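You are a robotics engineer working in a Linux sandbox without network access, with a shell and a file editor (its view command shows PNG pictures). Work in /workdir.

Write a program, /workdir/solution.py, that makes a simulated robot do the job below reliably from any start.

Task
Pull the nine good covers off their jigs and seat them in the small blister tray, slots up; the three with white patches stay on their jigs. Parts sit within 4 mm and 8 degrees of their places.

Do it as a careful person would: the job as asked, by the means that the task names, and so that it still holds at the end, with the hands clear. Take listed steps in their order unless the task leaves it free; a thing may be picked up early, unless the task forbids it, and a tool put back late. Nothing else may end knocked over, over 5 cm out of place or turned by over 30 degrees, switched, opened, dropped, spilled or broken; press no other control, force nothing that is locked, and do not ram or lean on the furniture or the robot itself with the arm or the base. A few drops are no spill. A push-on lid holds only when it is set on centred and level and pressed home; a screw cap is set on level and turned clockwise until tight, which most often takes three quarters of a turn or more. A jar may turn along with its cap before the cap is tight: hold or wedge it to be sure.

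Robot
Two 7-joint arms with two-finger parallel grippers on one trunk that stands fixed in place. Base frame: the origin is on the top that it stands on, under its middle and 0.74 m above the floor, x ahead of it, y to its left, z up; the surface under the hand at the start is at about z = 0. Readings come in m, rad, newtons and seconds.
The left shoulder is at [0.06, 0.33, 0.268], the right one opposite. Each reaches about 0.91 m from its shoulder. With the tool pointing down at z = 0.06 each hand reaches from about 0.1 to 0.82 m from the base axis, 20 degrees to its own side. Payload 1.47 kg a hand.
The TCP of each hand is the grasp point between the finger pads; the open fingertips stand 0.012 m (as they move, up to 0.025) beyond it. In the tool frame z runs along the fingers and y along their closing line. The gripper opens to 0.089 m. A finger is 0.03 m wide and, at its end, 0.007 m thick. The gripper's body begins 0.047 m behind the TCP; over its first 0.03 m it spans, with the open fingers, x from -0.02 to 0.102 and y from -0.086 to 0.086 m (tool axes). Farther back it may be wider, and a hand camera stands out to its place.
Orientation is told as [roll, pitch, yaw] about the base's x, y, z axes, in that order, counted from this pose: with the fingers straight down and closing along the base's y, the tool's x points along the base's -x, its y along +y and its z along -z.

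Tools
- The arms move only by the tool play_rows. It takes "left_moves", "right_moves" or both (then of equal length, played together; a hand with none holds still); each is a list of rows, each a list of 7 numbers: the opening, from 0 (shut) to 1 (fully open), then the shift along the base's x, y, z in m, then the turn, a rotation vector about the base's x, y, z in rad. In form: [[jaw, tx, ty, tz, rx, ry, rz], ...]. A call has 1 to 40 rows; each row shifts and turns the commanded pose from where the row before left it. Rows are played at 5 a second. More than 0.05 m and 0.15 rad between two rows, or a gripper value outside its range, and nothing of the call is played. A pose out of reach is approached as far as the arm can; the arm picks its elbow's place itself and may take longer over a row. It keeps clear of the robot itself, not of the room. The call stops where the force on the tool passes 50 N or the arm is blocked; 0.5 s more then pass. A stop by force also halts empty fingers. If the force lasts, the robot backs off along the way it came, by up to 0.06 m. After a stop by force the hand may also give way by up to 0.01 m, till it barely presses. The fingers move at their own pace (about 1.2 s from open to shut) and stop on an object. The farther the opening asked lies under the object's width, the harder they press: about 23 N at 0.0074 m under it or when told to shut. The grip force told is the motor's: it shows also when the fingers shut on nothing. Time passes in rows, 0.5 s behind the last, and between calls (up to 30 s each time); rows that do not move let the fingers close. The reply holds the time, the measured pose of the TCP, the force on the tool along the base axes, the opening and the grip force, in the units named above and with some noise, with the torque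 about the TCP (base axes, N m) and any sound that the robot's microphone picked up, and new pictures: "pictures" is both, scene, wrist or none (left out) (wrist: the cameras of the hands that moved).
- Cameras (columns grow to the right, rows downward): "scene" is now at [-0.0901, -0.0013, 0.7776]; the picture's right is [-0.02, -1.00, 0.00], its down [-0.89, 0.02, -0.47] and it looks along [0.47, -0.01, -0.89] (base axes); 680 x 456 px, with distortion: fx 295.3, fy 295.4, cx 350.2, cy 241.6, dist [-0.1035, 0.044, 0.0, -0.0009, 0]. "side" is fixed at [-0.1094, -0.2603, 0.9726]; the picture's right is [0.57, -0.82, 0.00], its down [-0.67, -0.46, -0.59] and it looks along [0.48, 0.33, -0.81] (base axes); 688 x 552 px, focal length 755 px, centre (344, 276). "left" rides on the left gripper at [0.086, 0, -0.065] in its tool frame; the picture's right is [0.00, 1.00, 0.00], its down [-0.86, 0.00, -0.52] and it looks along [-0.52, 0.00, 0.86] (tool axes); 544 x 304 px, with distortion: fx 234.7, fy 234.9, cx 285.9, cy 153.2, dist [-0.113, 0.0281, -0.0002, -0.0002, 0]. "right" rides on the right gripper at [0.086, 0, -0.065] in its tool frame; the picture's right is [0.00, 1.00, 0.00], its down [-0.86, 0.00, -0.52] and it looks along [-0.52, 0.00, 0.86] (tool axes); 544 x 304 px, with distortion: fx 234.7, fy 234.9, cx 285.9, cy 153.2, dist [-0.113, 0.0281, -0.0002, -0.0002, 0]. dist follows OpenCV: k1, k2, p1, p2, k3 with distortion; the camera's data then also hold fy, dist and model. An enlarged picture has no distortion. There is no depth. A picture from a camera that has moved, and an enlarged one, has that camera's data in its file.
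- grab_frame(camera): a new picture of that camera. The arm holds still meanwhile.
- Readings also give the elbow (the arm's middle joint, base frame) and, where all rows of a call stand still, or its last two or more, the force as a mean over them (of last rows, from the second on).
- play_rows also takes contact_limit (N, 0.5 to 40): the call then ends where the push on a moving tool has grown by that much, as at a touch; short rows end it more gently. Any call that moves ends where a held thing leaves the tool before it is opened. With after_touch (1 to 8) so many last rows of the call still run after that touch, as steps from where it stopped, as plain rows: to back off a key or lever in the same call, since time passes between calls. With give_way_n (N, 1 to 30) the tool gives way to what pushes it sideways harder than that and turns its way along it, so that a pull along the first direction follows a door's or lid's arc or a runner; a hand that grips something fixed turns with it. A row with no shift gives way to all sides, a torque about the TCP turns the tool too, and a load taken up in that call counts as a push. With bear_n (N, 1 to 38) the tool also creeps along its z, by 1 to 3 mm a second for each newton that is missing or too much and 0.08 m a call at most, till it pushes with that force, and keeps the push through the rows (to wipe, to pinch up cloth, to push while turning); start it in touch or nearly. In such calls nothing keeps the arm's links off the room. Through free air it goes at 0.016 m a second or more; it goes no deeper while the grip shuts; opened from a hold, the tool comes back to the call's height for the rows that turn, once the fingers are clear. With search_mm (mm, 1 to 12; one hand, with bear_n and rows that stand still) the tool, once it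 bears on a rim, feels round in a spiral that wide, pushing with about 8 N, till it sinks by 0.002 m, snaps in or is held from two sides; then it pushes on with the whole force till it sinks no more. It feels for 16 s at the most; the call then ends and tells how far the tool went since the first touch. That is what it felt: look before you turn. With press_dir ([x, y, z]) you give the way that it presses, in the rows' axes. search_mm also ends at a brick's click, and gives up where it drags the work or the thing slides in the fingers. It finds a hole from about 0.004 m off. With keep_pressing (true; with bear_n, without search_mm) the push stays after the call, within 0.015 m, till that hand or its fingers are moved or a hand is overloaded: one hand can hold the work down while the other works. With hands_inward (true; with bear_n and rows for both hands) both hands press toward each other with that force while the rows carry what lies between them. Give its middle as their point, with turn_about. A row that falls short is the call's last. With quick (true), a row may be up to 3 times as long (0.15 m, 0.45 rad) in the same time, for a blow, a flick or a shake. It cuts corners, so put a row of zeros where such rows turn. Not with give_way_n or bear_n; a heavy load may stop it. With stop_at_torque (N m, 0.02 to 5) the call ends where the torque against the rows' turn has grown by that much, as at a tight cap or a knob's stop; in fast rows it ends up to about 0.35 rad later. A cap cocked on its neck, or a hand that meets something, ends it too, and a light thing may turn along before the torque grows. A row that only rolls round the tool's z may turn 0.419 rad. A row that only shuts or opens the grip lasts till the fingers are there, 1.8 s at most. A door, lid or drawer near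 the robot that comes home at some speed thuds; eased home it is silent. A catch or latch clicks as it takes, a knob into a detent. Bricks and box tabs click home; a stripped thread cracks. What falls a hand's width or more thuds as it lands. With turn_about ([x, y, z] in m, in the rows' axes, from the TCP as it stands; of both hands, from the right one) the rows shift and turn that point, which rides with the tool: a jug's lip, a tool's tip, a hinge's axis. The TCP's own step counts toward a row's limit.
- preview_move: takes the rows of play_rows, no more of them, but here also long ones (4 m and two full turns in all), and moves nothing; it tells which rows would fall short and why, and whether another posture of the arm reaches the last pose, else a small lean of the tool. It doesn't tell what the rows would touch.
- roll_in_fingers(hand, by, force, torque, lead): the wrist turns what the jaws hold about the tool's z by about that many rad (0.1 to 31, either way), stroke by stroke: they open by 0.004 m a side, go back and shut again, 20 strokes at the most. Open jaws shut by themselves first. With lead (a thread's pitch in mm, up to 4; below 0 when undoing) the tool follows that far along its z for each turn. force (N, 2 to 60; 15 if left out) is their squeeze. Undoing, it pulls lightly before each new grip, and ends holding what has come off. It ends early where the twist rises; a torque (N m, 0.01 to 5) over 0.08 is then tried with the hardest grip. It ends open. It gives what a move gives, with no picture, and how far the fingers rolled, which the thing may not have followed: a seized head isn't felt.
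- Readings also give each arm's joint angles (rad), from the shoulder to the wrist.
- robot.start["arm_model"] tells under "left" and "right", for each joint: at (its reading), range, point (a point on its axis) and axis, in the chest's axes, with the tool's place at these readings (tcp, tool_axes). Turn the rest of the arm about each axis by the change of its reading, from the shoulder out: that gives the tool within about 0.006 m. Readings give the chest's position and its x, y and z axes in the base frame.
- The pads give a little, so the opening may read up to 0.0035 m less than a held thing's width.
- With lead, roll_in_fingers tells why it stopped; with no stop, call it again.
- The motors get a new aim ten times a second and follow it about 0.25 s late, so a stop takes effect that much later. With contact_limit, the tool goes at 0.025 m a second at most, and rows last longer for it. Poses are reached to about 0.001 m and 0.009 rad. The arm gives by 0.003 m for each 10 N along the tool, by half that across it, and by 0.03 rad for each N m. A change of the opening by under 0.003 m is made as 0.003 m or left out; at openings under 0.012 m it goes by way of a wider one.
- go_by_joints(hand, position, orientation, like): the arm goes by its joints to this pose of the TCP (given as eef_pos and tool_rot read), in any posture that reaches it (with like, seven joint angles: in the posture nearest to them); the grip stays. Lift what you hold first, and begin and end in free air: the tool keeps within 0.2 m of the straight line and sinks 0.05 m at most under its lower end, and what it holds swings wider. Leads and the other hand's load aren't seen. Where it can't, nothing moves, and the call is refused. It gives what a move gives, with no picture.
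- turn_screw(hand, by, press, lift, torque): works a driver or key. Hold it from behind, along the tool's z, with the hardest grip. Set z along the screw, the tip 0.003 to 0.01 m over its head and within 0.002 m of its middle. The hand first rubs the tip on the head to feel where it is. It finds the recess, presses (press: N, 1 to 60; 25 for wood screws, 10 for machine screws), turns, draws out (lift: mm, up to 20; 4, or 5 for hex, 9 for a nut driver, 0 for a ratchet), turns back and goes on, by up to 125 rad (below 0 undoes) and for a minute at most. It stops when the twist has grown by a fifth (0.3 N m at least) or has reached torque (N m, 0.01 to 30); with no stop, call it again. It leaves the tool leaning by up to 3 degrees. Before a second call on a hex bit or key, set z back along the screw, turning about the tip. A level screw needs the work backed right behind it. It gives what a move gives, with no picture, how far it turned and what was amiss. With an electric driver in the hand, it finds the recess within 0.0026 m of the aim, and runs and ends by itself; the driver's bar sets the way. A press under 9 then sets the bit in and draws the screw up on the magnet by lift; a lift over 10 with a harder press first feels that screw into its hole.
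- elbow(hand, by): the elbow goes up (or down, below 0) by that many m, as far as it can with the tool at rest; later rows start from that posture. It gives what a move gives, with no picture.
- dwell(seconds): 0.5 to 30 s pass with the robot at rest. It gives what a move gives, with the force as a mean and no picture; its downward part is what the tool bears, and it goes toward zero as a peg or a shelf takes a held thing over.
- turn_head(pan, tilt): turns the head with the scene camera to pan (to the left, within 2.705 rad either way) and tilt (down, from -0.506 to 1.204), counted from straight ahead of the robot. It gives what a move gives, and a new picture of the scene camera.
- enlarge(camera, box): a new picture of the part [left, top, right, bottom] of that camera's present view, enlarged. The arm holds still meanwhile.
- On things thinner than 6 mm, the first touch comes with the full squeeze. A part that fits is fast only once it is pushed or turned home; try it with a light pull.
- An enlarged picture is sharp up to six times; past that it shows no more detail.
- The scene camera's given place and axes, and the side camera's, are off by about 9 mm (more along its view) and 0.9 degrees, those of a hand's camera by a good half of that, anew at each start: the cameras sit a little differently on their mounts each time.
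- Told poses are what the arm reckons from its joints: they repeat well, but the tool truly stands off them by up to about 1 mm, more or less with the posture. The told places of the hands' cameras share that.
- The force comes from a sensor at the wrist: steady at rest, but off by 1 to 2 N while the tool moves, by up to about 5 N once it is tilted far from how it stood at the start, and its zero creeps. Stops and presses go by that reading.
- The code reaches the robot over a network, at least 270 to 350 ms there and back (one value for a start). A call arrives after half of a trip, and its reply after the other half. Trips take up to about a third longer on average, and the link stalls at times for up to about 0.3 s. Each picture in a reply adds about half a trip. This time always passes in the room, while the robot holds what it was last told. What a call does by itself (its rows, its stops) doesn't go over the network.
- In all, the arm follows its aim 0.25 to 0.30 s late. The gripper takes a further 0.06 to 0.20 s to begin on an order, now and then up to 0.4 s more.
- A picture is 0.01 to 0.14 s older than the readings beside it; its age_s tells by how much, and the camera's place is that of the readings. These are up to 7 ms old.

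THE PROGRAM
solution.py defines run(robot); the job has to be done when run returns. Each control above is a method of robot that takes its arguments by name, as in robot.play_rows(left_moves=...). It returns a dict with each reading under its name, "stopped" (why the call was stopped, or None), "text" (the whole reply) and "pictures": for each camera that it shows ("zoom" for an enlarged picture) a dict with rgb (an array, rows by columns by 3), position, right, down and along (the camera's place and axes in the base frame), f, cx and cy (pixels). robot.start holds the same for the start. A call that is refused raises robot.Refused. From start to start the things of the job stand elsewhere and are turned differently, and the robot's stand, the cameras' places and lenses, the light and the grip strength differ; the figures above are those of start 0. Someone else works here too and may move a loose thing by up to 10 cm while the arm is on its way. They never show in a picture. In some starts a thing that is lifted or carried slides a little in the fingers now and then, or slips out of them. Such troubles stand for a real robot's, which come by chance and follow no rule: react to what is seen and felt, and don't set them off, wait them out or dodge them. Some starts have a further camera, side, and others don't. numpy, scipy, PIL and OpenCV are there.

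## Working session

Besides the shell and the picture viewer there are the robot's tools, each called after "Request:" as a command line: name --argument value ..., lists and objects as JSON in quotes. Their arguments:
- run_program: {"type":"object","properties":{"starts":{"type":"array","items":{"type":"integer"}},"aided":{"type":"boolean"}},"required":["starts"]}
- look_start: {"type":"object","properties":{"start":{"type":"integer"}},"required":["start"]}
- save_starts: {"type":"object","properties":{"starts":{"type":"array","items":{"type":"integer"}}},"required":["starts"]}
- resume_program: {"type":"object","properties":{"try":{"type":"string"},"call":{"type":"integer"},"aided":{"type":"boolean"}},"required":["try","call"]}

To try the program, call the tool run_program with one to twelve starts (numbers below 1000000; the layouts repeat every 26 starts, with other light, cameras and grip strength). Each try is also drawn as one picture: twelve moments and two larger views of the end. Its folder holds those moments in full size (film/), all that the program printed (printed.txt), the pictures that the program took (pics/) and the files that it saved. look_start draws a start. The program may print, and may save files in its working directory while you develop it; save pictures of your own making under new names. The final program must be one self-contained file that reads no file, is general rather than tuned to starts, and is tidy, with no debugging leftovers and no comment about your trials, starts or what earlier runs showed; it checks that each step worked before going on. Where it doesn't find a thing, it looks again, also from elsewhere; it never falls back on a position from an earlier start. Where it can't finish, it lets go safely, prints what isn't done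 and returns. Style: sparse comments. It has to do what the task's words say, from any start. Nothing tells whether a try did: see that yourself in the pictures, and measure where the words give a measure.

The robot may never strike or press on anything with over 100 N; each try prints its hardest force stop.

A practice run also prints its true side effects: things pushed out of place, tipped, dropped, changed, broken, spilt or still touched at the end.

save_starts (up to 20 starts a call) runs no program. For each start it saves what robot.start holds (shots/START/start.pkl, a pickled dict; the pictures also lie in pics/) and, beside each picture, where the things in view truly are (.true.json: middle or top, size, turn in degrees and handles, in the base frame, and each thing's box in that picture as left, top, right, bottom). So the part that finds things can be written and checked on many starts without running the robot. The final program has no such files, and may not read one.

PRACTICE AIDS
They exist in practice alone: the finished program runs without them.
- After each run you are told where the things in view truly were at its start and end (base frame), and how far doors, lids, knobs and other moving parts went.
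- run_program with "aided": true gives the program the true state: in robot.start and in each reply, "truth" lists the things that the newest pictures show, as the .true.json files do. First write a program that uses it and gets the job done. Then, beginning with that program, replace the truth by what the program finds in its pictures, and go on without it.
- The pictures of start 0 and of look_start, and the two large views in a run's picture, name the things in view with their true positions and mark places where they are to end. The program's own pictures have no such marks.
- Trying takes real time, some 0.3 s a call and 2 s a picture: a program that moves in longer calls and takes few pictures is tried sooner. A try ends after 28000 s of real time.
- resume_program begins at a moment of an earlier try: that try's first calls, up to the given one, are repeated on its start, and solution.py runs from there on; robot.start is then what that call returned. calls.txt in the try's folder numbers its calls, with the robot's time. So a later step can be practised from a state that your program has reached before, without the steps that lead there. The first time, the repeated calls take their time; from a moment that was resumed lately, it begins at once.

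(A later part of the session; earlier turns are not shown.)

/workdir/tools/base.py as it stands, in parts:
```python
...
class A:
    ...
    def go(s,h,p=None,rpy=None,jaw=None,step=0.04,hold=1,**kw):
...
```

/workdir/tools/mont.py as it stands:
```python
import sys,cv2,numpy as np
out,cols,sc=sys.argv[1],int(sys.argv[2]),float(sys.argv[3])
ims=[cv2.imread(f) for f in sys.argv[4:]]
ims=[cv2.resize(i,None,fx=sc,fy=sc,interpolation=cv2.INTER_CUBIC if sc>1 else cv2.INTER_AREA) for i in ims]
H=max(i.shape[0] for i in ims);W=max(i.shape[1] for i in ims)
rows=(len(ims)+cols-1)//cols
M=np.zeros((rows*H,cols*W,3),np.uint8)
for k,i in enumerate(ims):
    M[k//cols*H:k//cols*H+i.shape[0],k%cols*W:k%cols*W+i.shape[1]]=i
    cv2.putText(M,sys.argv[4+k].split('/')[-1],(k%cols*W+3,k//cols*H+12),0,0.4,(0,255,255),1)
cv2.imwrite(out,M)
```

Request:
run_program --starts '[0]' --aided true

```text
start 0: the program ran to its end; ended at 75 s after 42 calls; force stops 0; side effects: none; picture: runs/004_start0/film.png
truly, at the start (base frame, m): small blister tray middle [0.187, 0.054, 0.008], turned -80.0 degrees; good cover middle [0.38, 0.27, 0.124], turned -76.0 degrees; good cover middle [0.38, 0.094, 0.124], turned -85.0 degrees; good cover middle [0.38, 0.006, 0.124], turned -59.0 degrees; good cover middle [0.38, -0.17, 0.124], turned -117.0 degrees; good cover middle [0.46, 0.27, 0.124], turned -108.0 degrees; good cover middle [0.46, 0.182, 0.124], turned -82.0 degrees; good cover middle [0.46, 0.094, 0.124], turned -64.0 degrees; good cover middle [0.46, -0.082, 0.124], turned -120.0 degrees; good cover middle [0.46, -0.17, 0.124], turned -73.0 degrees; patchy cover middle [0.38, 0.182, 0.124], turned -112.0 degrees; patchy cover middle [0.38, -0.082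, 0.124], turned -99.0 degrees; trial jig middle [0.46, 0.182, 0.086], turned -82.0 degrees; trial jig middle [0.38, 0.182, 0.086], turned -112.0 degrees; trial jig middle [0.38, -0.082, 0.086], turned -99.0 degrees; trial jig middle [0.46, 0.27, 0.086], turned -108.0 degrees
truly, at the end (base frame, m): small blister tray middle [0.187, 0.053, 0.008], turned -80.0 degrees; good cover middle [0.38, 0.27, 0.124], turned -76.0 degrees; good cover middle [0.188, 0.053, 0.02], turned -80.0 degrees; good cover middle [0.38, 0.006, 0.124], turned -59.0 degrees; good cover middle [0.38, -0.17, 0.124], turned -117.0 degrees; good cover middle [0.46, 0.27, 0.124], turned -108.0 degrees; good cover middle [0.46, 0.182, 0.124], turned -82.0 degrees; good cover middle [0.46, 0.094, 0.124], turned -64.0 degrees; good cover middle [0.46, -0.082, 0.124], turned -120.0 degrees; good cover middle [0.46, -0.17, 0.124], turned -73.0 degrees; trial jig middle [0.38, 0.094, 0.086], turned -85.0 degrees; patchy cover middle [0.38, 0.182, 0.124], turned -112.0 degrees; trial jig middle [0.46, 0.094, 0.086], turned -64.0 degrees; trial jig middle [0.38, 0.006, 0.086], turned -59.0 degrees; trial jig middle [0.38, 0.182, 0.086], turned -112.0 degrees; patchy cover middle [0.46, 0.006, 0.124], turned -96.0 degrees
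0.0412] [0.0, 0.004, 1.742] F [0.1, 2.1, 12.2] op 0.0243 23.1 t 64.9 None
t: 64.9
left_eef_pos: [0.1882, 0.0523, 0.0412]
left_tool_rot: [0.0, 0.004, 1.742]
left_force: [0.1, 2.1, 12.2]
left_mean force: [0.25, 2.55, 12.88]
left_wrist_torque: [-0.08, 0.12, -0.08]
left_opening: 0.0243
left_grip_force: 23.1
left_joint angles: [1.103, -0.131, 0.038, 2.836, 0.016, 0.435, -0.272]
left_elbow: [0.0638, 0.3171, 0.5652]
right_eef_pos: [0.2999, -0.2999, 0.2995]
right_tool_rot: [0.0, 0.0, 0.002]
right_force: [0.0, -0.2, -0.1]
right_mean force: [-0.02, -0.21, -0.02]
right_wrist_torque: [0.03, -0.01, 0.0]
right_opening: 0.0888
right_grip_force: 0.1
right_joint angles: [0.646, -0.904, -0.335, 2.498, -0.262, 1.524, -2.697]
right_elbow: [-0.0891, -0.464, 0.488]
left joints allow a turn about the tool's z of: [2.793, -3.316]
chest position: [-0.0, 0.0001, 0.268]
chest axes: [[1.0, 0.0, 0.0001], [0.0, 1.0, 0.0], [-0.0001, 0.0, 1.0]]
head pan, tilt: [-0.019, 1.087]
    {'name': 'small blister tray', 'centre': [0.187, 0.053, 0.008], 'size': [0.258, 0.133, 0.015], 'yaw': -80.0, 'tilt': 0, 'foot_top_z': [0.0, 0.015]}
    {'name': 'good cover', 'centre': [0.188, 0.053, 0.02], 'size': [0.072, 0.025, 0.031], 'yaw': -80.0, 'tilt': 0, 'foot_top_z': [0.004, 0.035]}
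left [0.187 0.054 0.035] -> [0.188, 0.0525, 0.0412] [0.0, 0.004, 1.744] F [0.2, 0.0, 0.4] op 0.0309 0.2 t 67.4 None
    {'name': 'small blister tray', 'centre': [0.187, 0.053, 0.008], 'size': [0.258, 0.133, 0.015], 'yaw': -80.0, 'tilt': 0, 'foot_top_z': [0.0, 0.015]}
    {'name': 'good cover', 'centre': [0.188, 0.053, 0.02], 'size': [0.072, 0.025, 0.031], 'yaw': -80.0, 'tilt': 0, 'foot_top_z': [0.004, 0.035]}
left [0.187 0.054 0.085] -> [0.1873, 0.0543, 0.0855] [0.0, 0.004, 1.744] F [0.1, 0.1, 0.1] op 0.0309 0.0 t 69.9 None
    {'name': 'small blister tray', 'centre': [0.187, 0.053, 0.008], 'size': [0.258, 0.133, 0.015], 'yaw': -80.0, 'tilt': 0, 'foot_top_z': [0.0, 0.015]}
    {'name': 'good cover', 'centre': [0.188, 0.053, 0.02], 'size': [0.072, 0.025, 0.031], 'yaw': -80.0, 'tilt': 0, 'foot_top_z': [0.004, 0.035]}
left [0.38  0.094 0.2  ] -> [0.3809, 0.0937, 0.201] [-0.002, 0.004, 0.089] F [-0.1, 0.0, 0.1] op 0.0309 0.1 t 73.6 None
    {'name': 'small blister tray', 'centre': [0.187, 0.053, 0.008], 'size': [0.258, 0.133, 0.015], 'yaw': -80.0, 'tilt': 0, 'foot_top_z': [0.0, 0.015]}
    {'name': 'good cover', 'centre': [0.188, 0.053, 0.02], 'size': [0.072, 0.025, 0.031], 'yaw': -80.0, 'tilt': 0, 'foot_top_z': [0.004, 0.035]}
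```

```bash
cd /workdir; grep -E "^left |^    \{" runs/004_start0/printed.txt | cut -c1-170 | sed "s/'size': [^y]*//"; grep -iE "sound|click" runs/004_start0/printed.txt; ls runs/004_start0/pics/*.png
```

```text
left [0.38  0.094 0.22 ] -> [0.3804, 0.0939, 0.22] [0.002, -0.003, 1.655] F [0.2, 0.3, 0.1] op 0.0447 0.0 t 6.5 None
left [0.38  0.094 0.145] -> [0.3801, 0.0942, 0.1452] [0.002, -0.003, 1.655] F [0.1, -0.1, 0.4] op 0.0447 0.1 t 10.7 None
left [0.38  0.094 0.145] -> [0.3803, 0.0941, 0.1454] [0.002, -0.001, 1.655] F [0.8, 0.0, 0.6] op 0.0249 23.3 t 13.0 None
left joints allow a turn about the tool's z of: [2.269, -3.84]
left [0.38   0.094  0.1465] -> [0.3804, 0.094, 0.1469] [0.0, -0.001, 1.655] F [-0.1, -0.1, 0.1] op 0.0249 22.9 t 14.8 None
left [0.38  0.094 0.148] -> [0.3808, 0.0938, 0.1482] [0.002, -0.001, 1.655] F [-0.2, 0.2, 0.3] op 0.0249 23.0 t 16.4 None
left [0.38   0.094  0.1495] -> [0.3804, 0.0939, 0.1499] [0.002, -0.001, 1.655] F [0.1, 0.1, 0.0] op 0.0249 22.6 t 18.1 None
left [0.38  0.094 0.151] -> [0.3803, 0.0938, 0.1519] [0.002, -0.001, 1.655] F [0.0, 0.1, -0.2] op 0.0249 22.2 t 19.7 None
left [0.38   0.094  0.1525] -> [0.3803, 0.0939, 0.1528] [0.002, -0.001, 1.655] F [0.3, 0.2, -0.3] op 0.0249 23.1 t 21.2 None
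left [0.38  0.094 0.154] -> [0.3804, 0.094, 0.1547] [0.002, -0.001, 1.655] F [0.0, 0.1, -0.2] op 0.0249 23.0 t 22.8 None
left [0.38   0.094  0.1555] -> [0.3803, 0.0941, 0.1555] [0.002, -0.001, 1.655] F [0.0, 0.1, 0.0] op 0.0249 23.0 t 24.3 None
left [0.38  0.094 0.157] -> [0.3802, 0.094, 0.1577] [0.002, -0.001, 1.655] F [0.1, 0.2, 0.0] op 0.0249 23.3 t 25.9 None
left [0.38   0.094  0.1585] -> [0.3803, 0.094, 0.1585] [0.002, -0.001, 1.655] F [0.1, 0.1, -0.3] op 0.0249 23.3 t 27.4 None
left [0.38  0.094 0.16 ] -> [0.3799, 0.0942, 0.1605] [0.002, -0.001, 1.655] F [0.2, -0.1, -0.1] op 0.0243 23.0 t 29.1 None
left [0.38   0.094  0.1615] -> [0.3812, 0.0943, 0.1618] [0.002, -0.001, 1.655] F [0.0, 0.3, -0.2] op 0.0243 22.9 t 30.6 None
left [0.38  0.094 0.163] -> [0.3809, 0.0944, 0.1629] [0.002, -0.001, 1.655] F [0.1, 0.0, 0.1] op 0.0243 23.1 t 32.1 None
left [0.38  0.094 0.2  ] -> [0.3803, 0.094, 0.2006] [0.002, -0.001, 1.655] F [0.0, 0.0, 0.1] op 0.0243 22.4 t 34.1 None
left joints allow a turn about the tool's z of: [2.967, -3.84]
    {'name': 'small blister tray', 'centre': [0.187, 0.054, 0.008], yaw': -80.0, 'tilt': 0, 'foot_top_z': [0.0, 0.015]}
    {'name': 'good cover', 'centre': [0.38, 0.094, 0.179], yaw': -85.0, 'tilt': 0, 'foot_top_z': [0.163, 0.194]}
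left [0.187 0.054 0.2  ] -> [0.1869, 0.054, 0.2004] [0.002, 0.0, 1.742] F [0.4, 0.1, 0.0] op 0.0243 22.6 t 37.4 None
left [0.187 0.054 0.075] -> [0.1869, 0.0547, 0.0757] [0.002, 0.0, 1.742] F [0.4, 0.1, 0.1] op 0.0243 23.2 t 39.3 None
    {'name': 'small blister tray', 'centre': [0.187, 0.054, 0.008], yaw': -80.0, 'tilt': 0, 'foot_top_z': [0.0, 0.015]}
    {'name': 'good cover', 'centre': [0.187, 0.055, 0.054], yaw': -80.0, 'tilt': 0, 'foot_top_z': [0.038, 0.07]}
left [0.187 0.054 0.056] -> [0.1874, 0.0537, 0.0567] [0.002, 0.0, 1.742] F [0.3, -0.2, 0.3] op 0.0243 22.9 t 41.2 None
    {'name': 'small blister tray', 'centre': [0.187, 0.054, 0.008], yaw': -80.0, 'tilt': 0, 'foot_top_z': [0.0, 0.015]}
    {'name': 'good cover', 'centre': [0.187, 0.054, 0.035], yaw': -80.0, 'tilt': 0, 'foot_top_z': [0.019, 0.05]}
left [0.187  0.054  0.0545] -> [0.1872, 0.0535, 0.0557] [0.002, 0.0, 1.742] F [0.2, -0.1, 0.1] op 0.0243 22.8 t 43.0 None
left [0.187 0.054 0.053] -> [0.1873, 0.0539, 0.0536] [0.002, 0.0, 1.742] F [0.4, 0.1, 0.2] op 0.0243 23.0 t 44.5 None
left [0.187  0.054  0.0515] -> [0.1872, 0.0541, 0.0525] [0.002, 0.0, 1.742] F [0.2, 0.0, 0.0] op 0.0243 23.0 t 46.0 None
left [0.187 0.054 0.05 ] -> [0.1874, 0.0538, 0.0505] [0.002, 0.0, 1.742] F [0.4, 0.2, 0.3] op 0.0243 23.1 t 47.6 None
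left [0.187  0.054  0.0485] -> [0.1873, 0.0538, 0.0492] [0.002, 0.0, 1.742] F [0.3, 0.4, -0.1] op 0.0243 23.0 t 49.1 None
left [0.187 0.054 0.047] -> [0.1874, 0.0538, 0.0469] [0.002, 0.0, 1.742] F [-0.1, 0.1, -0.1] op 0.0243 23.0 t 50.8 None
left [0.187  0.054  0.0455] -> [0.1874, 0.0538, 0.0462] [0.002, 0.0, 1.742] F [0.0, 0.1, 0.0] op 0.0243 23.2 t 52.4 None
left [0.187 0.054 0.044] -> [0.1875, 0.0536, 0.0452] [0.002, 0.0, 1.742] F [0.3, 0.0, -0.1] op 0.0243 22.8 t 53.9 None
left [0.187  0.054  0.0425] -> [0.1872, 0.0536, 0.0432] [0.002, 0.0, 1.742] F [0.2, 0.1, -0.2] op 0.0243 23.1 t 55.5 None
left [0.187 0.054 0.041] -> [0.1872, 0.0537, 0.0422] [0.002, 0.0, 1.742] F [0.1, 0.3, -0.1] op 0.0243 22.9 t 57.1 None
left [0.187  0.054  0.0395] -> [0.1874, 0.0531, 0.0415] [0.002, 0.0, 1.742] F [0.5, 0.6, 3.0] op 0.0243 22.8 t 58.6 None
left [0.187 0.054 0.038] -> [0.1876, 0.0534, 0.0414] [0.002, 0.0, 1.742] F [-0.2, 0.4, 5.1] op 0.0243 22.8 t 60.2 None
left [0.187  0.054  0.0365] -> [0.1882, 0.0528, 0.0413] [0.002, 0.002, 1.744] F [-0.6, 2.5, 10.2] op 0.0243 23.0 t 61.8 None
left [0.187 0.054 0.035] -> [0.1882, 0.0525, 0.0413] [0.0, 0.002, 1.742] F [0.2, 2.8, 13.2] op 0.0243 23.2 t 63.4 None
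left [0.187 0.054 0.035] -> [0.1882, 0.0523, 0.0412] [0.0, 0.004, 1.742] F [0.1, 2.1, 12.2] op 0.0243 23.1 t 64.9 None
left joints allow a turn about the tool's z of: [2.793, -3.316]
    {'name': 'small blister tray', 'centre': [0.187, 0.053, 0.008], yaw': -80.0, 'tilt': 0, 'foot_top_z': [0.0, 0.015]}
    {'name': 'good cover', 'centre': [0.188, 0.053, 0.02], yaw': -80.0, 'tilt': 0, 'foot_top_z': [0.004, 0.035]}
left [0.187 0.054 0.035] -> [0.188, 0.0525, 0.0412] [0.0, 0.004, 1.744] F [0.2, 0.0, 0.4] op 0.0309 0.2 t 67.4 None
    {'name': 'small blister tray', 'centre': [0.187, 0.053, 0.008], yaw': -80.0, 'tilt': 0, 'foot_top_z': [0.0, 0.015]}
    {'name': 'good cover', 'centre': [0.188, 0.053, 0.02], yaw': -80.0, 'tilt': 0, 'foot_top_z': [0.004, 0.035]}
left [0.187 0.054 0.085] -> [0.1873, 0.0543, 0.0855] [0.0, 0.004, 1.744] F [0.1, 0.1, 0.1] op 0.0309 0.0 t 69.9 None
    {'name': 'small blister tray', 'centre': [0.187, 0.053, 0.008], yaw': -80.0, 'tilt': 0, 'foot_top_z': [0.0, 0.015]}
    {'name': 'good cover', 'centre': [0.188, 0.053, 0.02], yaw': -80.0, 'tilt': 0, 'foot_top_z': [0.004, 0.035]}
left [0.38  0.094 0.2  ] -> [0.3809, 0.0937, 0.201] [-0.002, 0.004, 0.089] F [-0.1, 0.0, 0.1] op 0.0309 0.1 t 73.6 None
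    {'name': 'small blister tray', 'centre': [0.187, 0.053, 0.008], yaw': -80.0, 'tilt': 0, 'foot_top_z': [0.0, 0.015]}
    {'name': 'good cover', 'centre': [0.188, 0.053, 0.02], yaw': -80.0, 'tilt': 0, 'foot_top_z': [0.004, 0.035]}
runs/004_start0/pics/000_left.png
runs/004_start0/pics/000_right.png
runs/004_start0/pics/000_scene.png
runs/004_start0/pics/000_side.png
runs/004_start0/pics/002_zoom.png
runs/004_start0/pics/005_left.png
runs/004_start0/pics/006_left.png
runs/004_start0/pics/023_left.png
runs/004_start0/pics/023_scene.png
runs/004_start0/pics/024_zoom.png
runs/004_start0/pics/026_left.png
runs/004_start0/pics/026_scene.png
runs/004_start0/pics/027_left.png
runs/004_start0/pics/046_left.png
runs/004_start0/pics/046_scene.png
runs/004_start0/pics/047_left.png
runs/004_start0/pics/048_left.png
runs/004_start0/pics/050_left.png
runs/004_start0/pics/050_scene.png
runs/004_start0/pics/051_zoom.png
runs/004_start0/pics/052_zoom.png
```

```bash
cd /workdir; P=runs/004_start0/pics; python3 tools/mont.py pics/m1.png 3 1.0 $P/002_zoom.png $P/046_scene.png $P/052_zoom.png;  python3 tools/mont.py pics/m2.png 3 1.1 $P/005_left.png $P/006_left.png $P/023_left.png $P/024_zoom.png $P/026_left.png $P/027_left.png $P/046_left.png $P/048_left.png $P/051_zoom.png
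```

```text
(no output)
```

View /workdir/pics/m1.png

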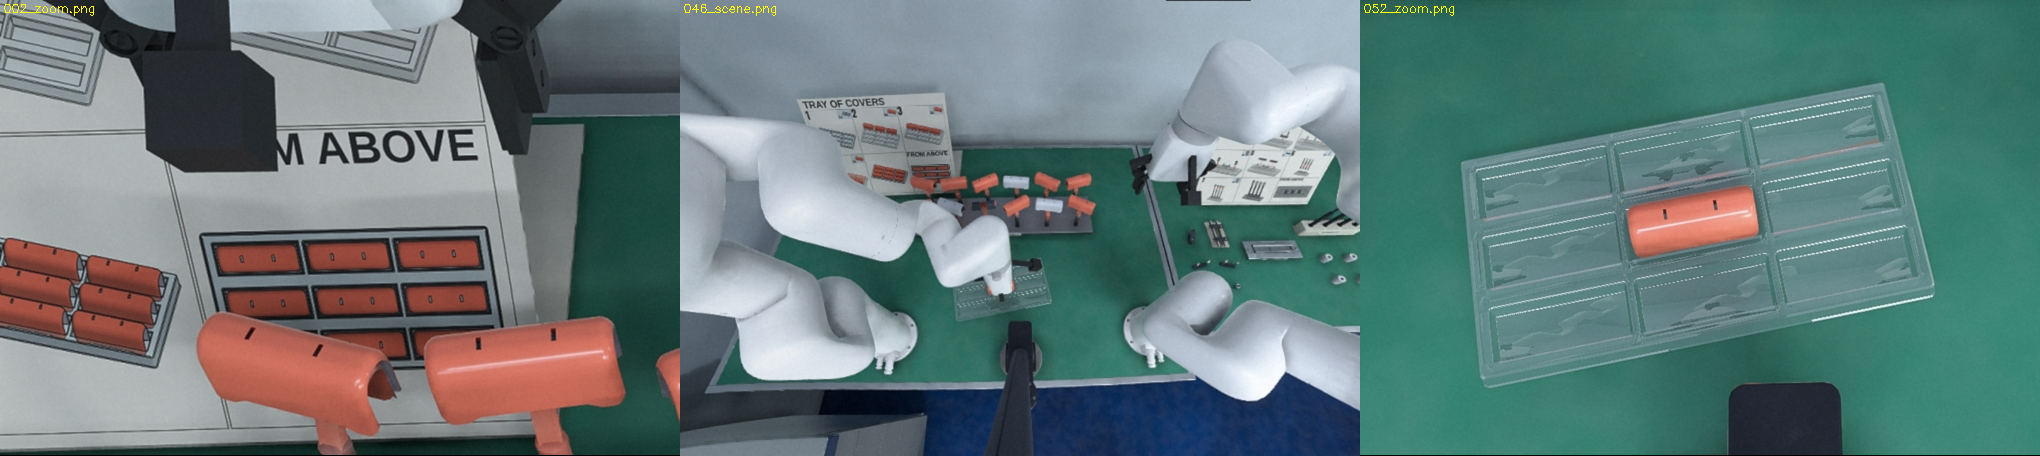

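View /workdir/pics/m2.png

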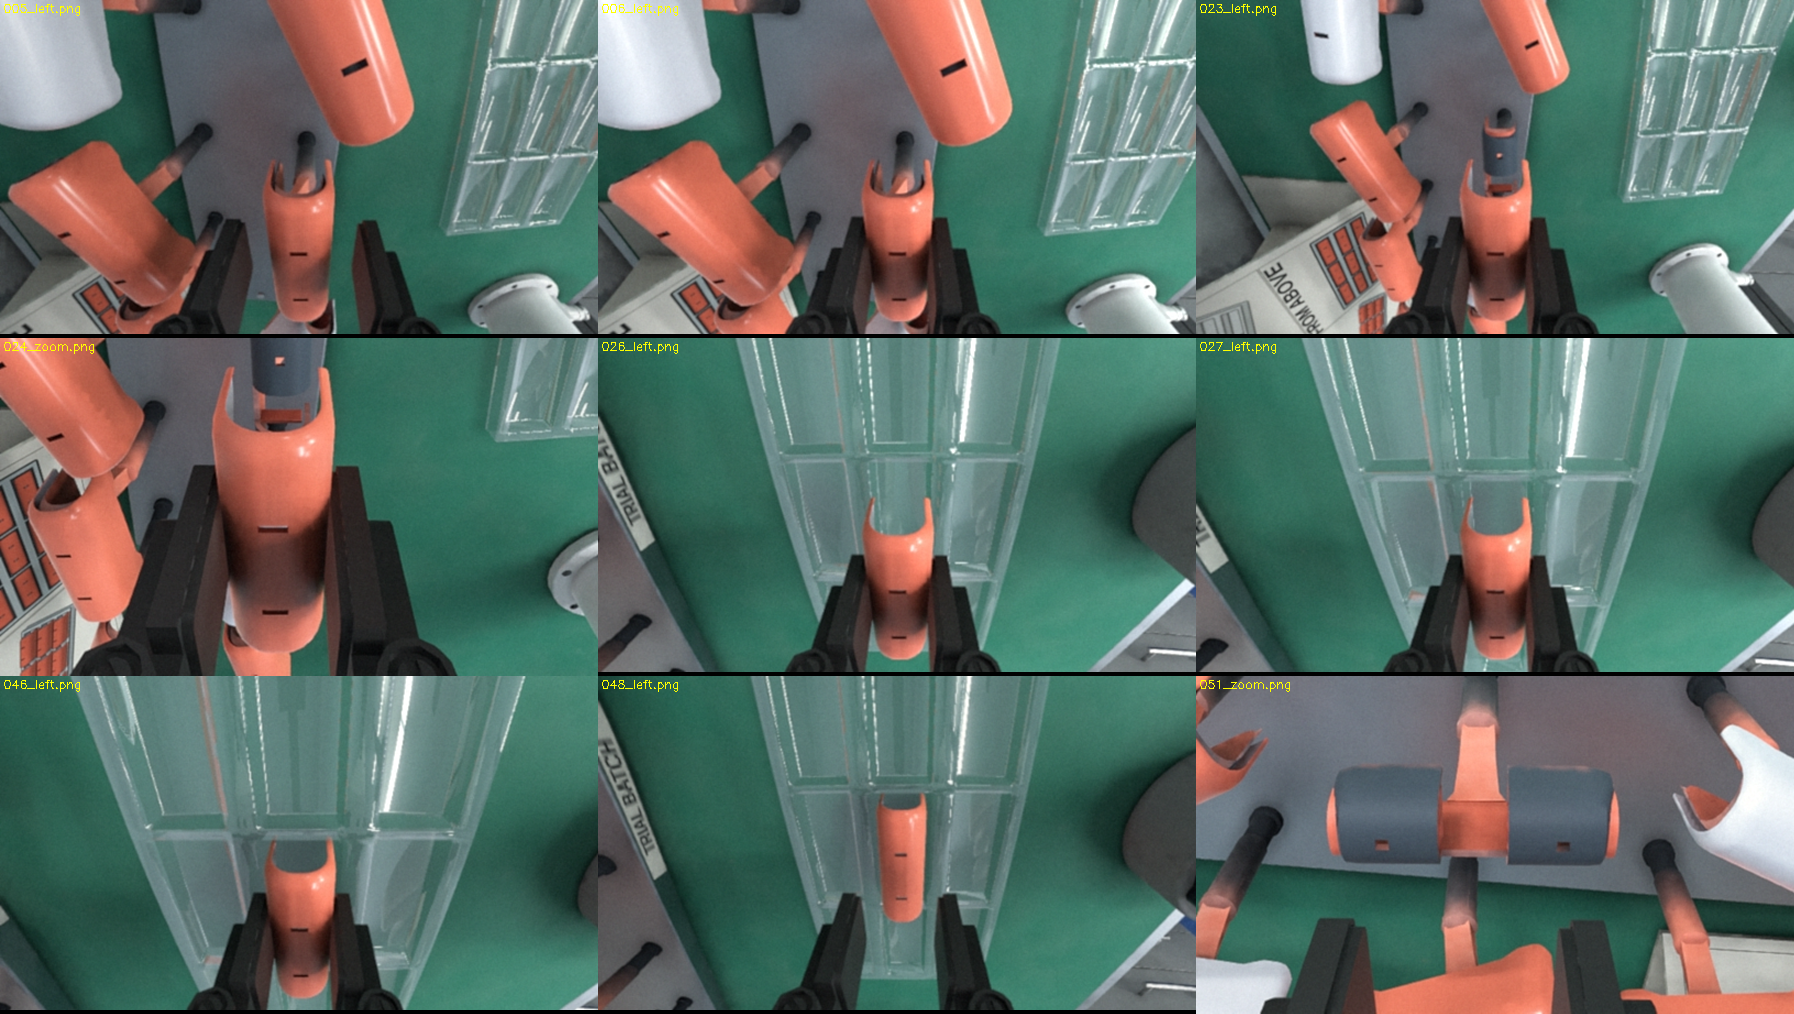

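```bash
cd /workdir; cat tools/base.py > solution.py; cat >> solution.py <<'E'
def run(robot):
    a=A(robot)
    T=robot.start['truth']
    tray=[t for t in T if 'tray' in t['name']][0]
    goods=[t for t in T if 'good' in t['name']]
    ty=np.radians(tray['yaw']); u=np.array([np.cos(ty),np.sin(ty),0]); v=np.array([-u[1],u[0],0])
    tg=[('c',np.array(t['centre'][:2]+[0.147]),t['yaw']) for t in goods]
    tg+=[('p',np.array(tray['centre'][:2]+[0.043])+i*0.082*u+j*0.04*v,tray['yaw']) for i in(-1,0,1) for j in(-1,0,1)]
    for h,o,sg in(('left','right',1),('right','left',-1)):
        a.go(o,[a.p[o][0],a.p[o][1],0.38])
        a.go(o,[0.33,-sg*0.55,0.42],[0,0,0])
        a.go(h,[0.3,sg*0.05,0.33],[0,0,0],jaw=0.45)
        a.go(h,[0.3,sg*0.05,0.26],[0,0,sg*np.pi/2],jaw=0.45)
        for k,p,yaw in tg:
            y0=(yaw-sg*90+90)%180-90
            for y in (y0,y0-180*np.sign(y0)):
                d=p-a.p[h]
                rows=[[0.45,d[0],d[1],0,0,0,np.radians(y)],[0.45,0,0,d[2],0,0,0]]
                r=robot.preview_move(**{h+'_moves':[[float(x) for x in q] for q in rows]})
                print(h,k,np.round(p,3),int(y+sg*90),{k:v for k,v in r.items() if k not in('text','truth','pictures','stopped')},r['text'].replace('\n',' | '))
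        a.go(h,[0.3,sg*0.05,0.33],[0,0,0],jaw=0.45)
E
```

```text
(no output)
```

Request:
run_program --starts '[25,21]' --aided true

```text
start 25: the program ran to its end; ended at 55 s after 82 calls; force stops 1, the hardest at 81 N; side effects: none; picture: runs/005_start25/film.png
truly, at the start (base frame, m): small blister tray middle [0.192, 0.171, 0.008], turned -105.0 degrees; good cover middle [0.389, 0.134, 0.124], turned -121.0 degrees; good cover middle [0.264, 0.01, 0.124], turned -130.0 degrees; good cover middle [0.202, -0.052, 0.124], turned -104.0 degrees; good cover middle [0.078, -0.177, 0.124], turned -162.0 degrees; good cover middle [0.445, 0.078, 0.124], turned -153.0 degrees; good cover middle [0.383, 0.015, 0.124], turned -127.0 degrees; good cover middle [0.321, -0.047, 0.124], turned -109.0 degrees; good cover middle [0.197, -0.171, 0.124], turned -165.0 degrees; good cover middle [0.134, -0.233, 0.124], turned -118.0 degrees; trial jig middle [0.321, -0.047, 0.086], turned -109.0 degrees; patchy cover middle [0.259, -0.109, 0.124], turned -141.0 degrees; trial jig middle [0.259, -0.109, 0.086], turned -141.0 degrees; trial jig middle [0.383, 0.015, 0.086], turned -127.0 degrees; trial jig middle [0.389, 0.134, 0.086], turned -121.0 degrees; trial jig middle [0.264, 0.01, 0.086], turned -130.0 degrees
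truly, at the end (base frame, m): small blister tray middle [0.192, 0.171, 0.008], turned -105.0 degrees; good cover middle [0.389, 0.134, 0.124], turned -121.0 degrees; good cover middle [0.264, 0.01, 0.124], turned -130.0 degrees; good cover middle [0.202, -0.052, 0.124], turned -104.0 degrees; good cover middle [0.078, -0.177, 0.124], turned -162.0 degrees; good cover middle [0.445, 0.078, 0.124], turned -153.0 degrees; good cover middle [0.383, 0.015, 0.124], turned -127.0 degrees; good cover middle [0.321, -0.047, 0.124], turned -109.0 degrees; good cover middle [0.197, -0.171, 0.124], turned -165.0 degrees; good cover middle [0.134, -0.233, 0.124], turned -118.0 degrees; patchy cover middle [0.259, -0.109, 0.124], turned -141.0 degrees; trial jig middle [0.321, -0.047, 0.086], turned -109.0 degrees; trial jig middle [0.264, 0.01, 0.086], turned -130.0 degrees; trial jig middle [0.259, -0.109, 0.086], turned -141.0 degrees; trial jig middle [0.202, -0.052, 0.086], turned -104.0 degrees; patchy cover middle [0.327, 0.072, 0.124], turned -157.0 degrees
 hand would fall short': 'row 2 (row 2: the arm would meet the other arm; short by 0.213 m and 0.0 rad; no clear posture reaches the last pose from here; it does with the tool turned by [-0.14, 0.227, 0.0] rad about the base axes)'} right hand would fall short: row 2 (row 2: the arm would meet the other arm; short by 0.213 m and 0.0 rad; no clear posture reaches the last pose from here; it does with the tool turned by [-0.14, 0.227, 0.0] rad about the base axes)
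right p [0.213 0.25  0.043] -105 {'every row is in reach': ''} every row is in reach
right p [0.213 0.25  0.043] 75 {'every row is in reach': ''} every row is in reach
right p [0.252 0.24  0.043] -105 {'every row is in reach': ''} every row is in reach
right p [0.252 0.24  0.043] 75 {'every row is in reach': ''} every row is in reach
right p [0.153 0.181 0.043] -105 {'every row is in reach': ''} every row is in reach
right p [0.153 0.181 0.043] 75 {'every row is in reach': ''} every row is in reach
right p [0.192 0.171 0.043] -105 {'every row is in reach': ''} every row is in reach
right p [0.192 0.171 0.043] 75 {'every row is in reach': ''} every row is in reach
right p [0.231 0.161 0.043] -105 {'every row is in reach': ''} every row is in reach
right p [0.231 0.161 0.043] 75 {'every row is in reach': ''} every row is in reach
right p [0.132 0.102 0.043] -105 {'every row is in reach': ''} every row is in reach
right p [0.132 0.102 0.043] 75 {'right hand would fall short': 'row 2 (row 2: joint 1 at its end (1 is at the shoulder); short by 0.097 m and 0.0 rad; another posture of the arm reaches the last pose)'} right hand would fall short: row 2 (row 2: joint 1 at its end (1 is at the shoulder); short by 0.097 m and 0.0 rad; another posture of the arm reaches the last pose)
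right p [0.171 0.092 0.043] -105 {'every row is in reach': ''} every row is in reach
right p [0.171 0.092 0.043] 75 {'right hand would fall short': 'row 2 (row 2: joint 1 at its end (1 is at the shoulder); short by 0.042 m and 0.0 rad; another posture of the arm reaches the last pose)'} right hand would fall short: row 2 (row 2: joint 1 at its end (1 is at the shoulder); short by 0.042 m and 0.0 rad; another posture of the arm reaches the last pose)
right p [0.209 0.081 0.043] -105 {'every row is in reach': ''} every row is in reach
right p [0.209 0.081 0.043] 75 {'every row is in reach': ''} every row is in reach
right [ 0.3  -0.05  0.33] -> [0.3, -0.0481, 0.3292] [0.025, 0.005, 0.01] F [0.3, 0.1, 0.0] op 0.0397 0.0 t 54.6 None

start 21: the program ran to its end; ended at 55 s after 82 calls; force stops 0; side effects: none; picture: runs/005_start21/film.png
truly, at the start (base frame, m): small blister tray middle [0.198, 0.177, 0.008], turned -169.0 degrees; good cover middle [0.38, 0.27, 0.124], turned -76.0 degrees; good cover middle [0.38, 0.094, 0.124], turned -85.0 degrees; good cover middle [0.38, 0.006, 0.124], turned -59.0 degrees; good cover middle [0.38, -0.17, 0.124], turned -117.0 degrees; good cover middle [0.46, 0.27, 0.124], turned -108.0 degrees; good cover middle [0.46, 0.182, 0.124], turned -82.0 degrees; good cover middle [0.46, 0.094, 0.124], turned -64.0 degrees; good cover middle [0.46, -0.082, 0.124], turned -120.0 degrees; good cover middle [0.46, -0.17, 0.124], turned -73.0 degrees; trial jig middle [0.38, 0.27, 0.086], turned -76.0 degrees; trial jig middle [0.46, 0.27, 0.086], turned -108.0 degrees; patchy cover middle [0.38, -0.082, 0.124], turned -99.0 degrees; patchy cover middle [0.38, 0.182, 0.124], turned -112.0 degrees; trial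 jig middle [0.38, -0.082, 0.086], turned -99.0 degrees; trial jig middle [0.38, 0.182, 0.086], turned -112.0 degrees
truly, at the end (base frame, m): small blister tray middle [0.198, 0.177, 0.008], turned -169.0 degrees; good cover middle [0.38, 0.27, 0.124], turned -76.0 degrees; good cover middle [0.38, 0.094, 0.124], turned -85.0 degrees; good cover middle [0.38, 0.006, 0.124], turned -59.0 degrees; good cover middle [0.38, -0.17, 0.124], turned -117.0 degrees; good cover middle [0.46, 0.27, 0.124], turned -108.0 degrees; good cover middle [0.46, 0.182, 0.124], turned -82.0 degrees; good cover middle [0.46, 0.094, 0.124], turned -64.0 degrees; good cover middle [0.46, -0.082, 0.124], turned -120.0 degrees; good cover middle [0.46, -0.17, 0.124], turned -73.0 degrees; patchy cover middle [0.38, -0.082, 0.124], turned -99.0 degrees; trial jig middle [0.38, -0.082, 0.086], turned -99.0 degrees; trial jig middle [0.38, 0.006, 0.086], turned -59.0 degrees; trial jig middle [0.38, -0.17, 0.086], turned -117.0 degrees; patchy cover middle [0.46, 0.006, 0.124], turned -96.0 degrees; trial jig middle [0.46, -0.082, 0.086], turned -120.0 degrees
 ''} every row is in reach
right p [0.271 0.232 0.043] -169 {'every row is in reach': ''} every row is in reach
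right p [0.271 0.232 0.043] 11 {'every row is in reach': ''} every row is in reach
right p [0.278 0.193 0.043] -169 {'every row is in reach': ''} every row is in reach
right p [0.278 0.193 0.043] 11 {'every row is in reach': ''} every row is in reach
right p [0.286 0.153 0.043] -169 {'every row is in reach': ''} every row is in reach
right p [0.286 0.153 0.043] 11 {'every row is in reach': ''} every row is in reach
right p [0.19  0.216 0.043] -169 {'every row is in reach': ''} every row is in reach
right p [0.19  0.216 0.043] 11 {'every row is in reach': ''} every row is in reach
right p [0.198 0.177 0.043] -169 {'every row is in reach': ''} every row is in reach
right p [0.198 0.177 0.043] 11 {'every row is in reach': ''} every row is in reach
right p [0.206 0.138 0.043] -169 {'every row is in reach': ''} every row is in reach
right p [0.206 0.138 0.043] 11 {'every row is in reach': ''} every row is in reach
right p [0.11  0.201 0.043] -169 {'right hand would fall short': 'row 2 (row 2: the arm would meet the other arm; short by 0.198 m and 0.0 rad; no clear posture reaches the last pose from here; it does with the tool turned by [0.262, 0.052, 0.0] rad about the base axes)'} right hand would fall short: row 2 (row 2: the arm would meet the other arm; short by 0.198 m and 0.0 rad; no clear posture reaches the last pose from here; it does with the tool turned by [0.262, 0.052, 0.0] rad about the base axes)
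right p [0.11  0.201 0.043] 11 {'right hand would fall short': 'row 2 (row 2: the arm would meet the other arm; short by 0.198 m and 0.0 rad; no clear posture reaches the last pose from here; it does with the tool turned by [0.14, 0.209, 0.0] rad about the base axes)'} right hand would fall short: row 2 (row 2: the arm would meet the other arm; short by 0.198 m and 0.0 rad; no clear posture reaches the last pose from here; it does with the tool turned by [0.14, 0.209, 0.0] rad about the base axes)
right p [0.118 0.161 0.043] -169 {'every row is in reach': ''} every row is in reach
right p [0.118 0.161 0.043] 11 {'every row is in reach': ''} every row is in reach
right p [0.125 0.122 0.043] -169 {'every row is in reach': ''} every row is in reach
right p [0.125 0.122 0.043] 11 {'every row is in reach': ''} every row is in reach
right [ 0.3  -0.05  0.33] -> [0.2996, -0.0498, 0.3302] [0.002, 0.0, -0.004] F [0.3, 0.1, -0.5] op 0.04 0.1 t 54.5 None
```

```bash
cd /workdir; for s in 25 21; do echo == $s; grep -v "every row" runs/005_start$s/printed.txt | sed -E "s/\{.*\} //; s/(left|right) hand would fall short: //; s/of the arm reaches the last pose//; s/reaches the last pose from here//; s/rad about the base axes//; s/\(1 is at the shoulder\)//" | cut -c1-200; done
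```

```text
== 25
right [ 0.3757 -0.1116  0.38  ] -> [0.3752, -0.1113, 0.3803] [0.002, 0.0, -0.001] F [-0.1, 0.2, -0.2] op 0.0888 0.2 t 1.4 None
right [ 0.33 -0.55  0.42] -> [0.3439, -0.3474, 0.4039] [-0.068, -0.019, 0.025] F [-1.1, 1.0, 0.5] op 0.0848 1.4 t 3.9 stopped in row 9 (right hand): the force on the tool passed its limit at 81 N (the
left [0.3  0.05 0.33] -> [0.3002, 0.0498, 0.3299] [0.002, -0.002, 0.003] F [0.5, -0.2, -0.1] op 0.04 0.1 t 6.0 None
left [0.3  0.05 0.26] -> [0.2999, 0.0494, 0.2605] [0.002, -0.002, 1.576] F [0.5, -0.3, 0.4] op 0.04 0.1 t 9.5 None
left c [ 0.078 -0.177  0.147] 18 row 2 (row 2: the arm would meet the other arm; short by 0.068 m and 0.0 rad; another posture )
left c [ 0.134 -0.233  0.147] 62 row 2 (row 2: the arm would meet the other arm; short by 0.109 m and 0.0 rad; no clear posture ; it does with the tool turned by [-0.454, 0.244, 0.0] )
left c [ 0.134 -0.233  0.147] 242 row 2 (row 2: the arm would meet the other arm; short by 0.047 m and 0.0 rad; no clear posture ; it does with the tool turned by [0.122, 0.227, 0.0] )
left p [0.175 0.261 0.043] 75 row 2 (row 2: the arm would meet the robot's body; short by 0.119 m and 0.0 rad; no clear posture ; it does with the tool turned by [-0.14, 0.227, 0.0] )
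left p [0.175 0.261 0.043] 255 row 2 (row 2: the arm would meet the robot's body; short by 0.118 m and 0.0 rad; no clear posture ; it does with the tool turned by [0.07, 0.244, 0.0] )
left p [0.153 0.181 0.043] 255 row 2 (row 2: the arm would meet the robot's body; short by 0.005 m and 0.0 rad; another posture )
left [0.3  0.05 0.33] -> [0.3001, 0.0494, 0.3296] [-0.002, 0.0, 0.002] F [0.2, -0.2, -0.3] op 0.04 0.0 t 26.1 None
left [0.3  0.05 0.38] -> [0.2994, 0.0501, 0.3805] [-0.002, 0.0, 0.002] F [0.4, -0.4, -0.3] op 0.04 0.1 t 27.6 None
left [0.33 0.55 0.42] -> [0.33, 0.5512, 0.42] [-0.002, 0.0, 0.002] F [0.1, -0.5, 0.0] op 0.04 0.1 t 31.5 None
right [ 0.3  -0.05  0.33] -> [0.3001, -0.0482, 0.3291] [0.021, 0.005, 0.009] F [0.1, 0.2, -0.1] op 0.0397 0.1 t 34.3 None
right [ 0.3  -0.05  0.26] -> [0.3001, -0.0483, 0.2597] [0.022, 0.009, -1.562] F [0.4, 0.2, 0.2] op 0.0397 0.0 t 37.8 None
right c [ 0.134 -0.233  0.147] 62 row 2 (row 2: the arm would meet the robot's body; short by 0.112 m and 0.0 rad; no clear posture ; it does with the tool turned by [-0.471, 0.244, 0.017] )
right p [0.175 0.261 0.043] -105 row 2 (row 2: the arm would meet the other arm; short by 0.215 m and 0.0 rad; no clear posture ; it does with the tool turned by [0.07, 0.262, 0.0] )
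right p [0.175 0.261 0.043] 75 row 2 (row 2: the arm would meet the other arm; short by 0.213 m and 0.0 rad; no clear posture ; it does with the tool turned by [-0.14, 0.227, 0.0] )
right p [0.132 0.102 0.043] 75 row 2 (row 2: joint 1 at its end ; short by 0.097 m and 0.0 rad; another posture )
right p [0.171 0.092 0.043] 75 row 2 (row 2: joint 1 at its end ; short by 0.042 m and 0.0 rad; another posture )
right [ 0.3  -0.05  0.33] -> [0.3, -0.0481, 0.3292] [0.025, 0.005, 0.01] F [0.3, 0.1, 0.0] op 0.0397 0.0 t 54.6 None
== 21
right [ 0.3752 -0.1126  0.38  ] -> [0.3754, -0.1125, 0.3795] [0.0, 0.004, 0.0] F [0.3, -0.1, -0.3] op 0.089 0.0 t 1.4 None
right [ 0.33 -0.55  0.42] -> [0.3292, -0.5506, 0.4189] [-0.002, -0.002, -0.002] F [0.4, 0.1, -0.3] op 0.089 0.1 t 5.0 None
left [0.3  0.05 0.33] -> [0.3, 0.0495, 0.3307] [0.0, -0.002, -0.005] F [-0.1, 0.1, -0.5] op 0.0403 0.0 t 7.6 None
left [0.3  0.05 0.26] -> [0.3005, 0.0496, 0.2607] [0.002, -0.002, 1.567] F [-0.3, 0.1, -0.4] op 0.0403 0.0 t 11.0 None
left c [0.38  0.27  0.147] -76 row 2 (row 2: joint 2, 7 at its end ; short by 0.057 m and 0.0 rad; another posture )
left c [0.46  0.182 0.147] -82 row 1, 2 (row 1: joint 7 at its end ; short by 0.007 m and 0.087 rad; another posture )
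left p [0.11  0.201 0.043] 11 row 2 (row 2: the arm would meet the robot's body; short by 0.089 m and 0.0 rad; no clear posture ; it does with the tool turned by [0.14, 0.209, 0.0] )
left p [0.11  0.201 0.043] 191 row 2 (row 2: the arm would meet the robot's body; short by 0.09 m and 0.0 rad; no clear posture ; it does with the tool turned by [0.262, 0.052, 0.0] )
left [0.3  0.05 0.33] -> [0.3004, 0.0496, 0.3305] [-0.004, 0.001, 0.001] F [-0.3, 0.1, -0.4] op 0.0403 0.1 t 26.4 None
left [0.3  0.05 0.38] -> [0.3, 0.0499, 0.3811] [-0.004, 0.001, 0.002] F [-0.3, 0.1, -0.3] op 0.0403 0.1 t 27.8 None
left [0.33 0.55 0.42] -> [0.33, 0.5506, 0.4203] [-0.002, 0.002, 0.002] F [-0.6, 0.2, -0.3] op 0.0403 0.1 t 31.6 None
right [ 0.3  -0.05  0.33] -> [0.2995, -0.0495, 0.3297] [-0.002, 0.0, -0.002] F [0.4, -0.2, -0.3] op 0.04 0.1 t 35.4 None
right [ 0.3  -0.05  0.26] -> [0.3001, -0.0502, 0.2599] [-0.003, -0.003, -1.569] F [0.2, -0.1, -0.1] op 0.04 0.1 t 38.9 None
right c [0.46  0.27  0.147] -108 row 1, 2 (row 1: the arm is stretched; short by 0.042 m and 0.035 rad; no clear posture ; it does with the tool turned by [0.244, -0.087, 0.0] )
right c [0.46  0.27  0.147] 72 row 1, 2 (row 1: joint 7 at its end ; short by 0.042 m and 0.314 rad; no clear posture ; it does with the tool turned by [0.244, -0.087, 0.0] )
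right p [0.11  0.201 0.043] -169 row 2 (row 2: the arm would meet the other arm; short by 0.198 m and 0.0 rad; no clear posture ; it does with the tool turned by [0.262, 0.052, 0.0] )
right p [0.11  0.201 0.043] 11 row 2 (row 2: the arm would meet the other arm; short by 0.198 m and 0.0 rad; no clear posture ; it does with the tool turned by [0.14, 0.209, 0.0] )
right [ 0.3  -0.05  0.33] -> [0.2996, -0.0498, 0.3302] [0.002, 0.0, -0.004] F [0.3, 0.1, -0.5] op 0.04 0.1 t 54.5 None
```

```bash
cd /workdir; ls runs/005_start25/film; python3 -c "
import cv2
i=cv2.imread('runs/005_start25/film.png'); cv2.imwrite('pics/m1.png',i[:600])"
```

```text
00_0s.png
01_6s.png
02_11s.png
03_16s.png
04_22s.png
05_28s.png
06_28s.png
07_34s.png
08_40s.png
09_45s.png
10_50s.png
11_55s.png
```

View /workdir/pics/m1.png

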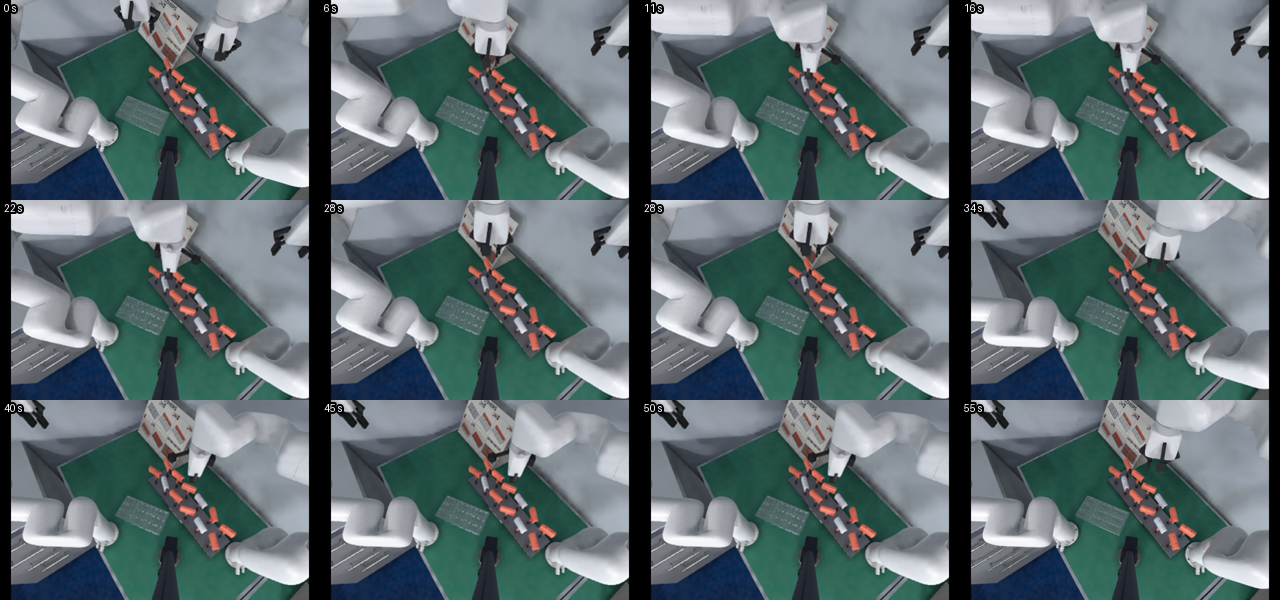

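```bash
cd /workdir; cat > tools/core0.py <<'E'
import numpy as np, cv2, json, pickle
from scipy.spatial.transform import Rotation as Rot
class V:
    def __init__(s,p):
        s.rgb=p['rgb']; s.pos=np.array(p['position'],float)
        s.R=Rot.from_matrix(np.array([p['right'],p['down'],p['along']]).T).as_matrix()
        s.K=np.array([[p['f'],0,p['cx']],[0,p.get('fy',p['f']),p['cy']],[0,0,1.]]); s.d=np.array(p.get('dist',[0]*5),float)
    def proj(s,P):
        Q=(np.asarray(P,float).reshape(-1,3)-s.pos)@s.R
        x,y=Q[:,0]/Q[:,2],Q[:,1]/Q[:,2]; r=x*x+y*y; k1,k2,p1,p2,k3=s.d
        g=1+r*(k1+r*(k2+r*k3))
        return np.c_[s.K[0,0]*(x*g+2*p1*x*y+p2*(r+2*x*x))+s.K[0,2],s.K[1,1]*(y*g+p1*(r+2*y*y)+2*p2*x*y)+s.K[1,2]]
    def plane(s,uv,z):
        n=cv2.undistortPointsIter(np.asarray(uv,float).reshape(-1,1,2),s.K,s.d,None,None,(3,30,1e-9)).reshape(-1,2)
        D=np.c_[n,np.ones(len(n))]@s.R.T
        return s.pos+D*((z-s.pos[2])/D[:,2])[:,None]
    def top(s,x0,x1,y0,y1,z,res):
        X,Y=np.meshgrid(np.arange(x1,x0,-res),np.arange(y1,y0,-res),indexing='ij')
        P=np.c_[X.ravel(),Y.ravel(),np.full(X.size,z)]
        uv=s.proj(P); Q=(P-s.pos)@s.R; uv[(Q[:,2]<0.01)|(np.hypot(Q[:,0],Q[:,1])>1.9*Q[:,2])]=-9
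        uv=uv.astype(np.float32).reshape(*X.shape,2)
        return cv2.remap(s.rgb,uv[...,0],uv[...,1],cv2.INTER_LINEAR)
def load(f):
    p=json.load(open(f.replace('.png','.json'))); p['rgb']=cv2.imread(f)[...,::-1].copy(); return p
E
python3 - <<'E'
import sys; sys.path.insert(0,'tools')
from core0 import *
ims=[]
for s in (0,19,25):
    v=V(load(f'shots/{s}/pics/000_scene.png'))
    im=v.top(-0.5,0.9,-0.8,0.9,0,0.0028)[...,::-1].copy()
    for x in np.arange(-0.4,0.81,0.2):
        r=int((0.9-x)/0.0028); cv2.line(im,(0,r),(im.shape[1],r),(0,255,255),1); cv2.putText(im,f'{x:.1f}',(0,r-2),0,0.4,(0,255,255))
    for y in np.arange(-0.6,0.81,0.2):
        c=int((0.9-y)/0.0028); cv2.line(im,(c,0),(c,im.shape[0]),(0,255,255),1); cv2.putText(im,f'{y:.1f}',(c+2,10),0,0.4,(0,255,255))
    ims.append(im)
cv2.imwrite('pics/m1.png',np.hstack(ims))
E
```

```text
(no output)
```

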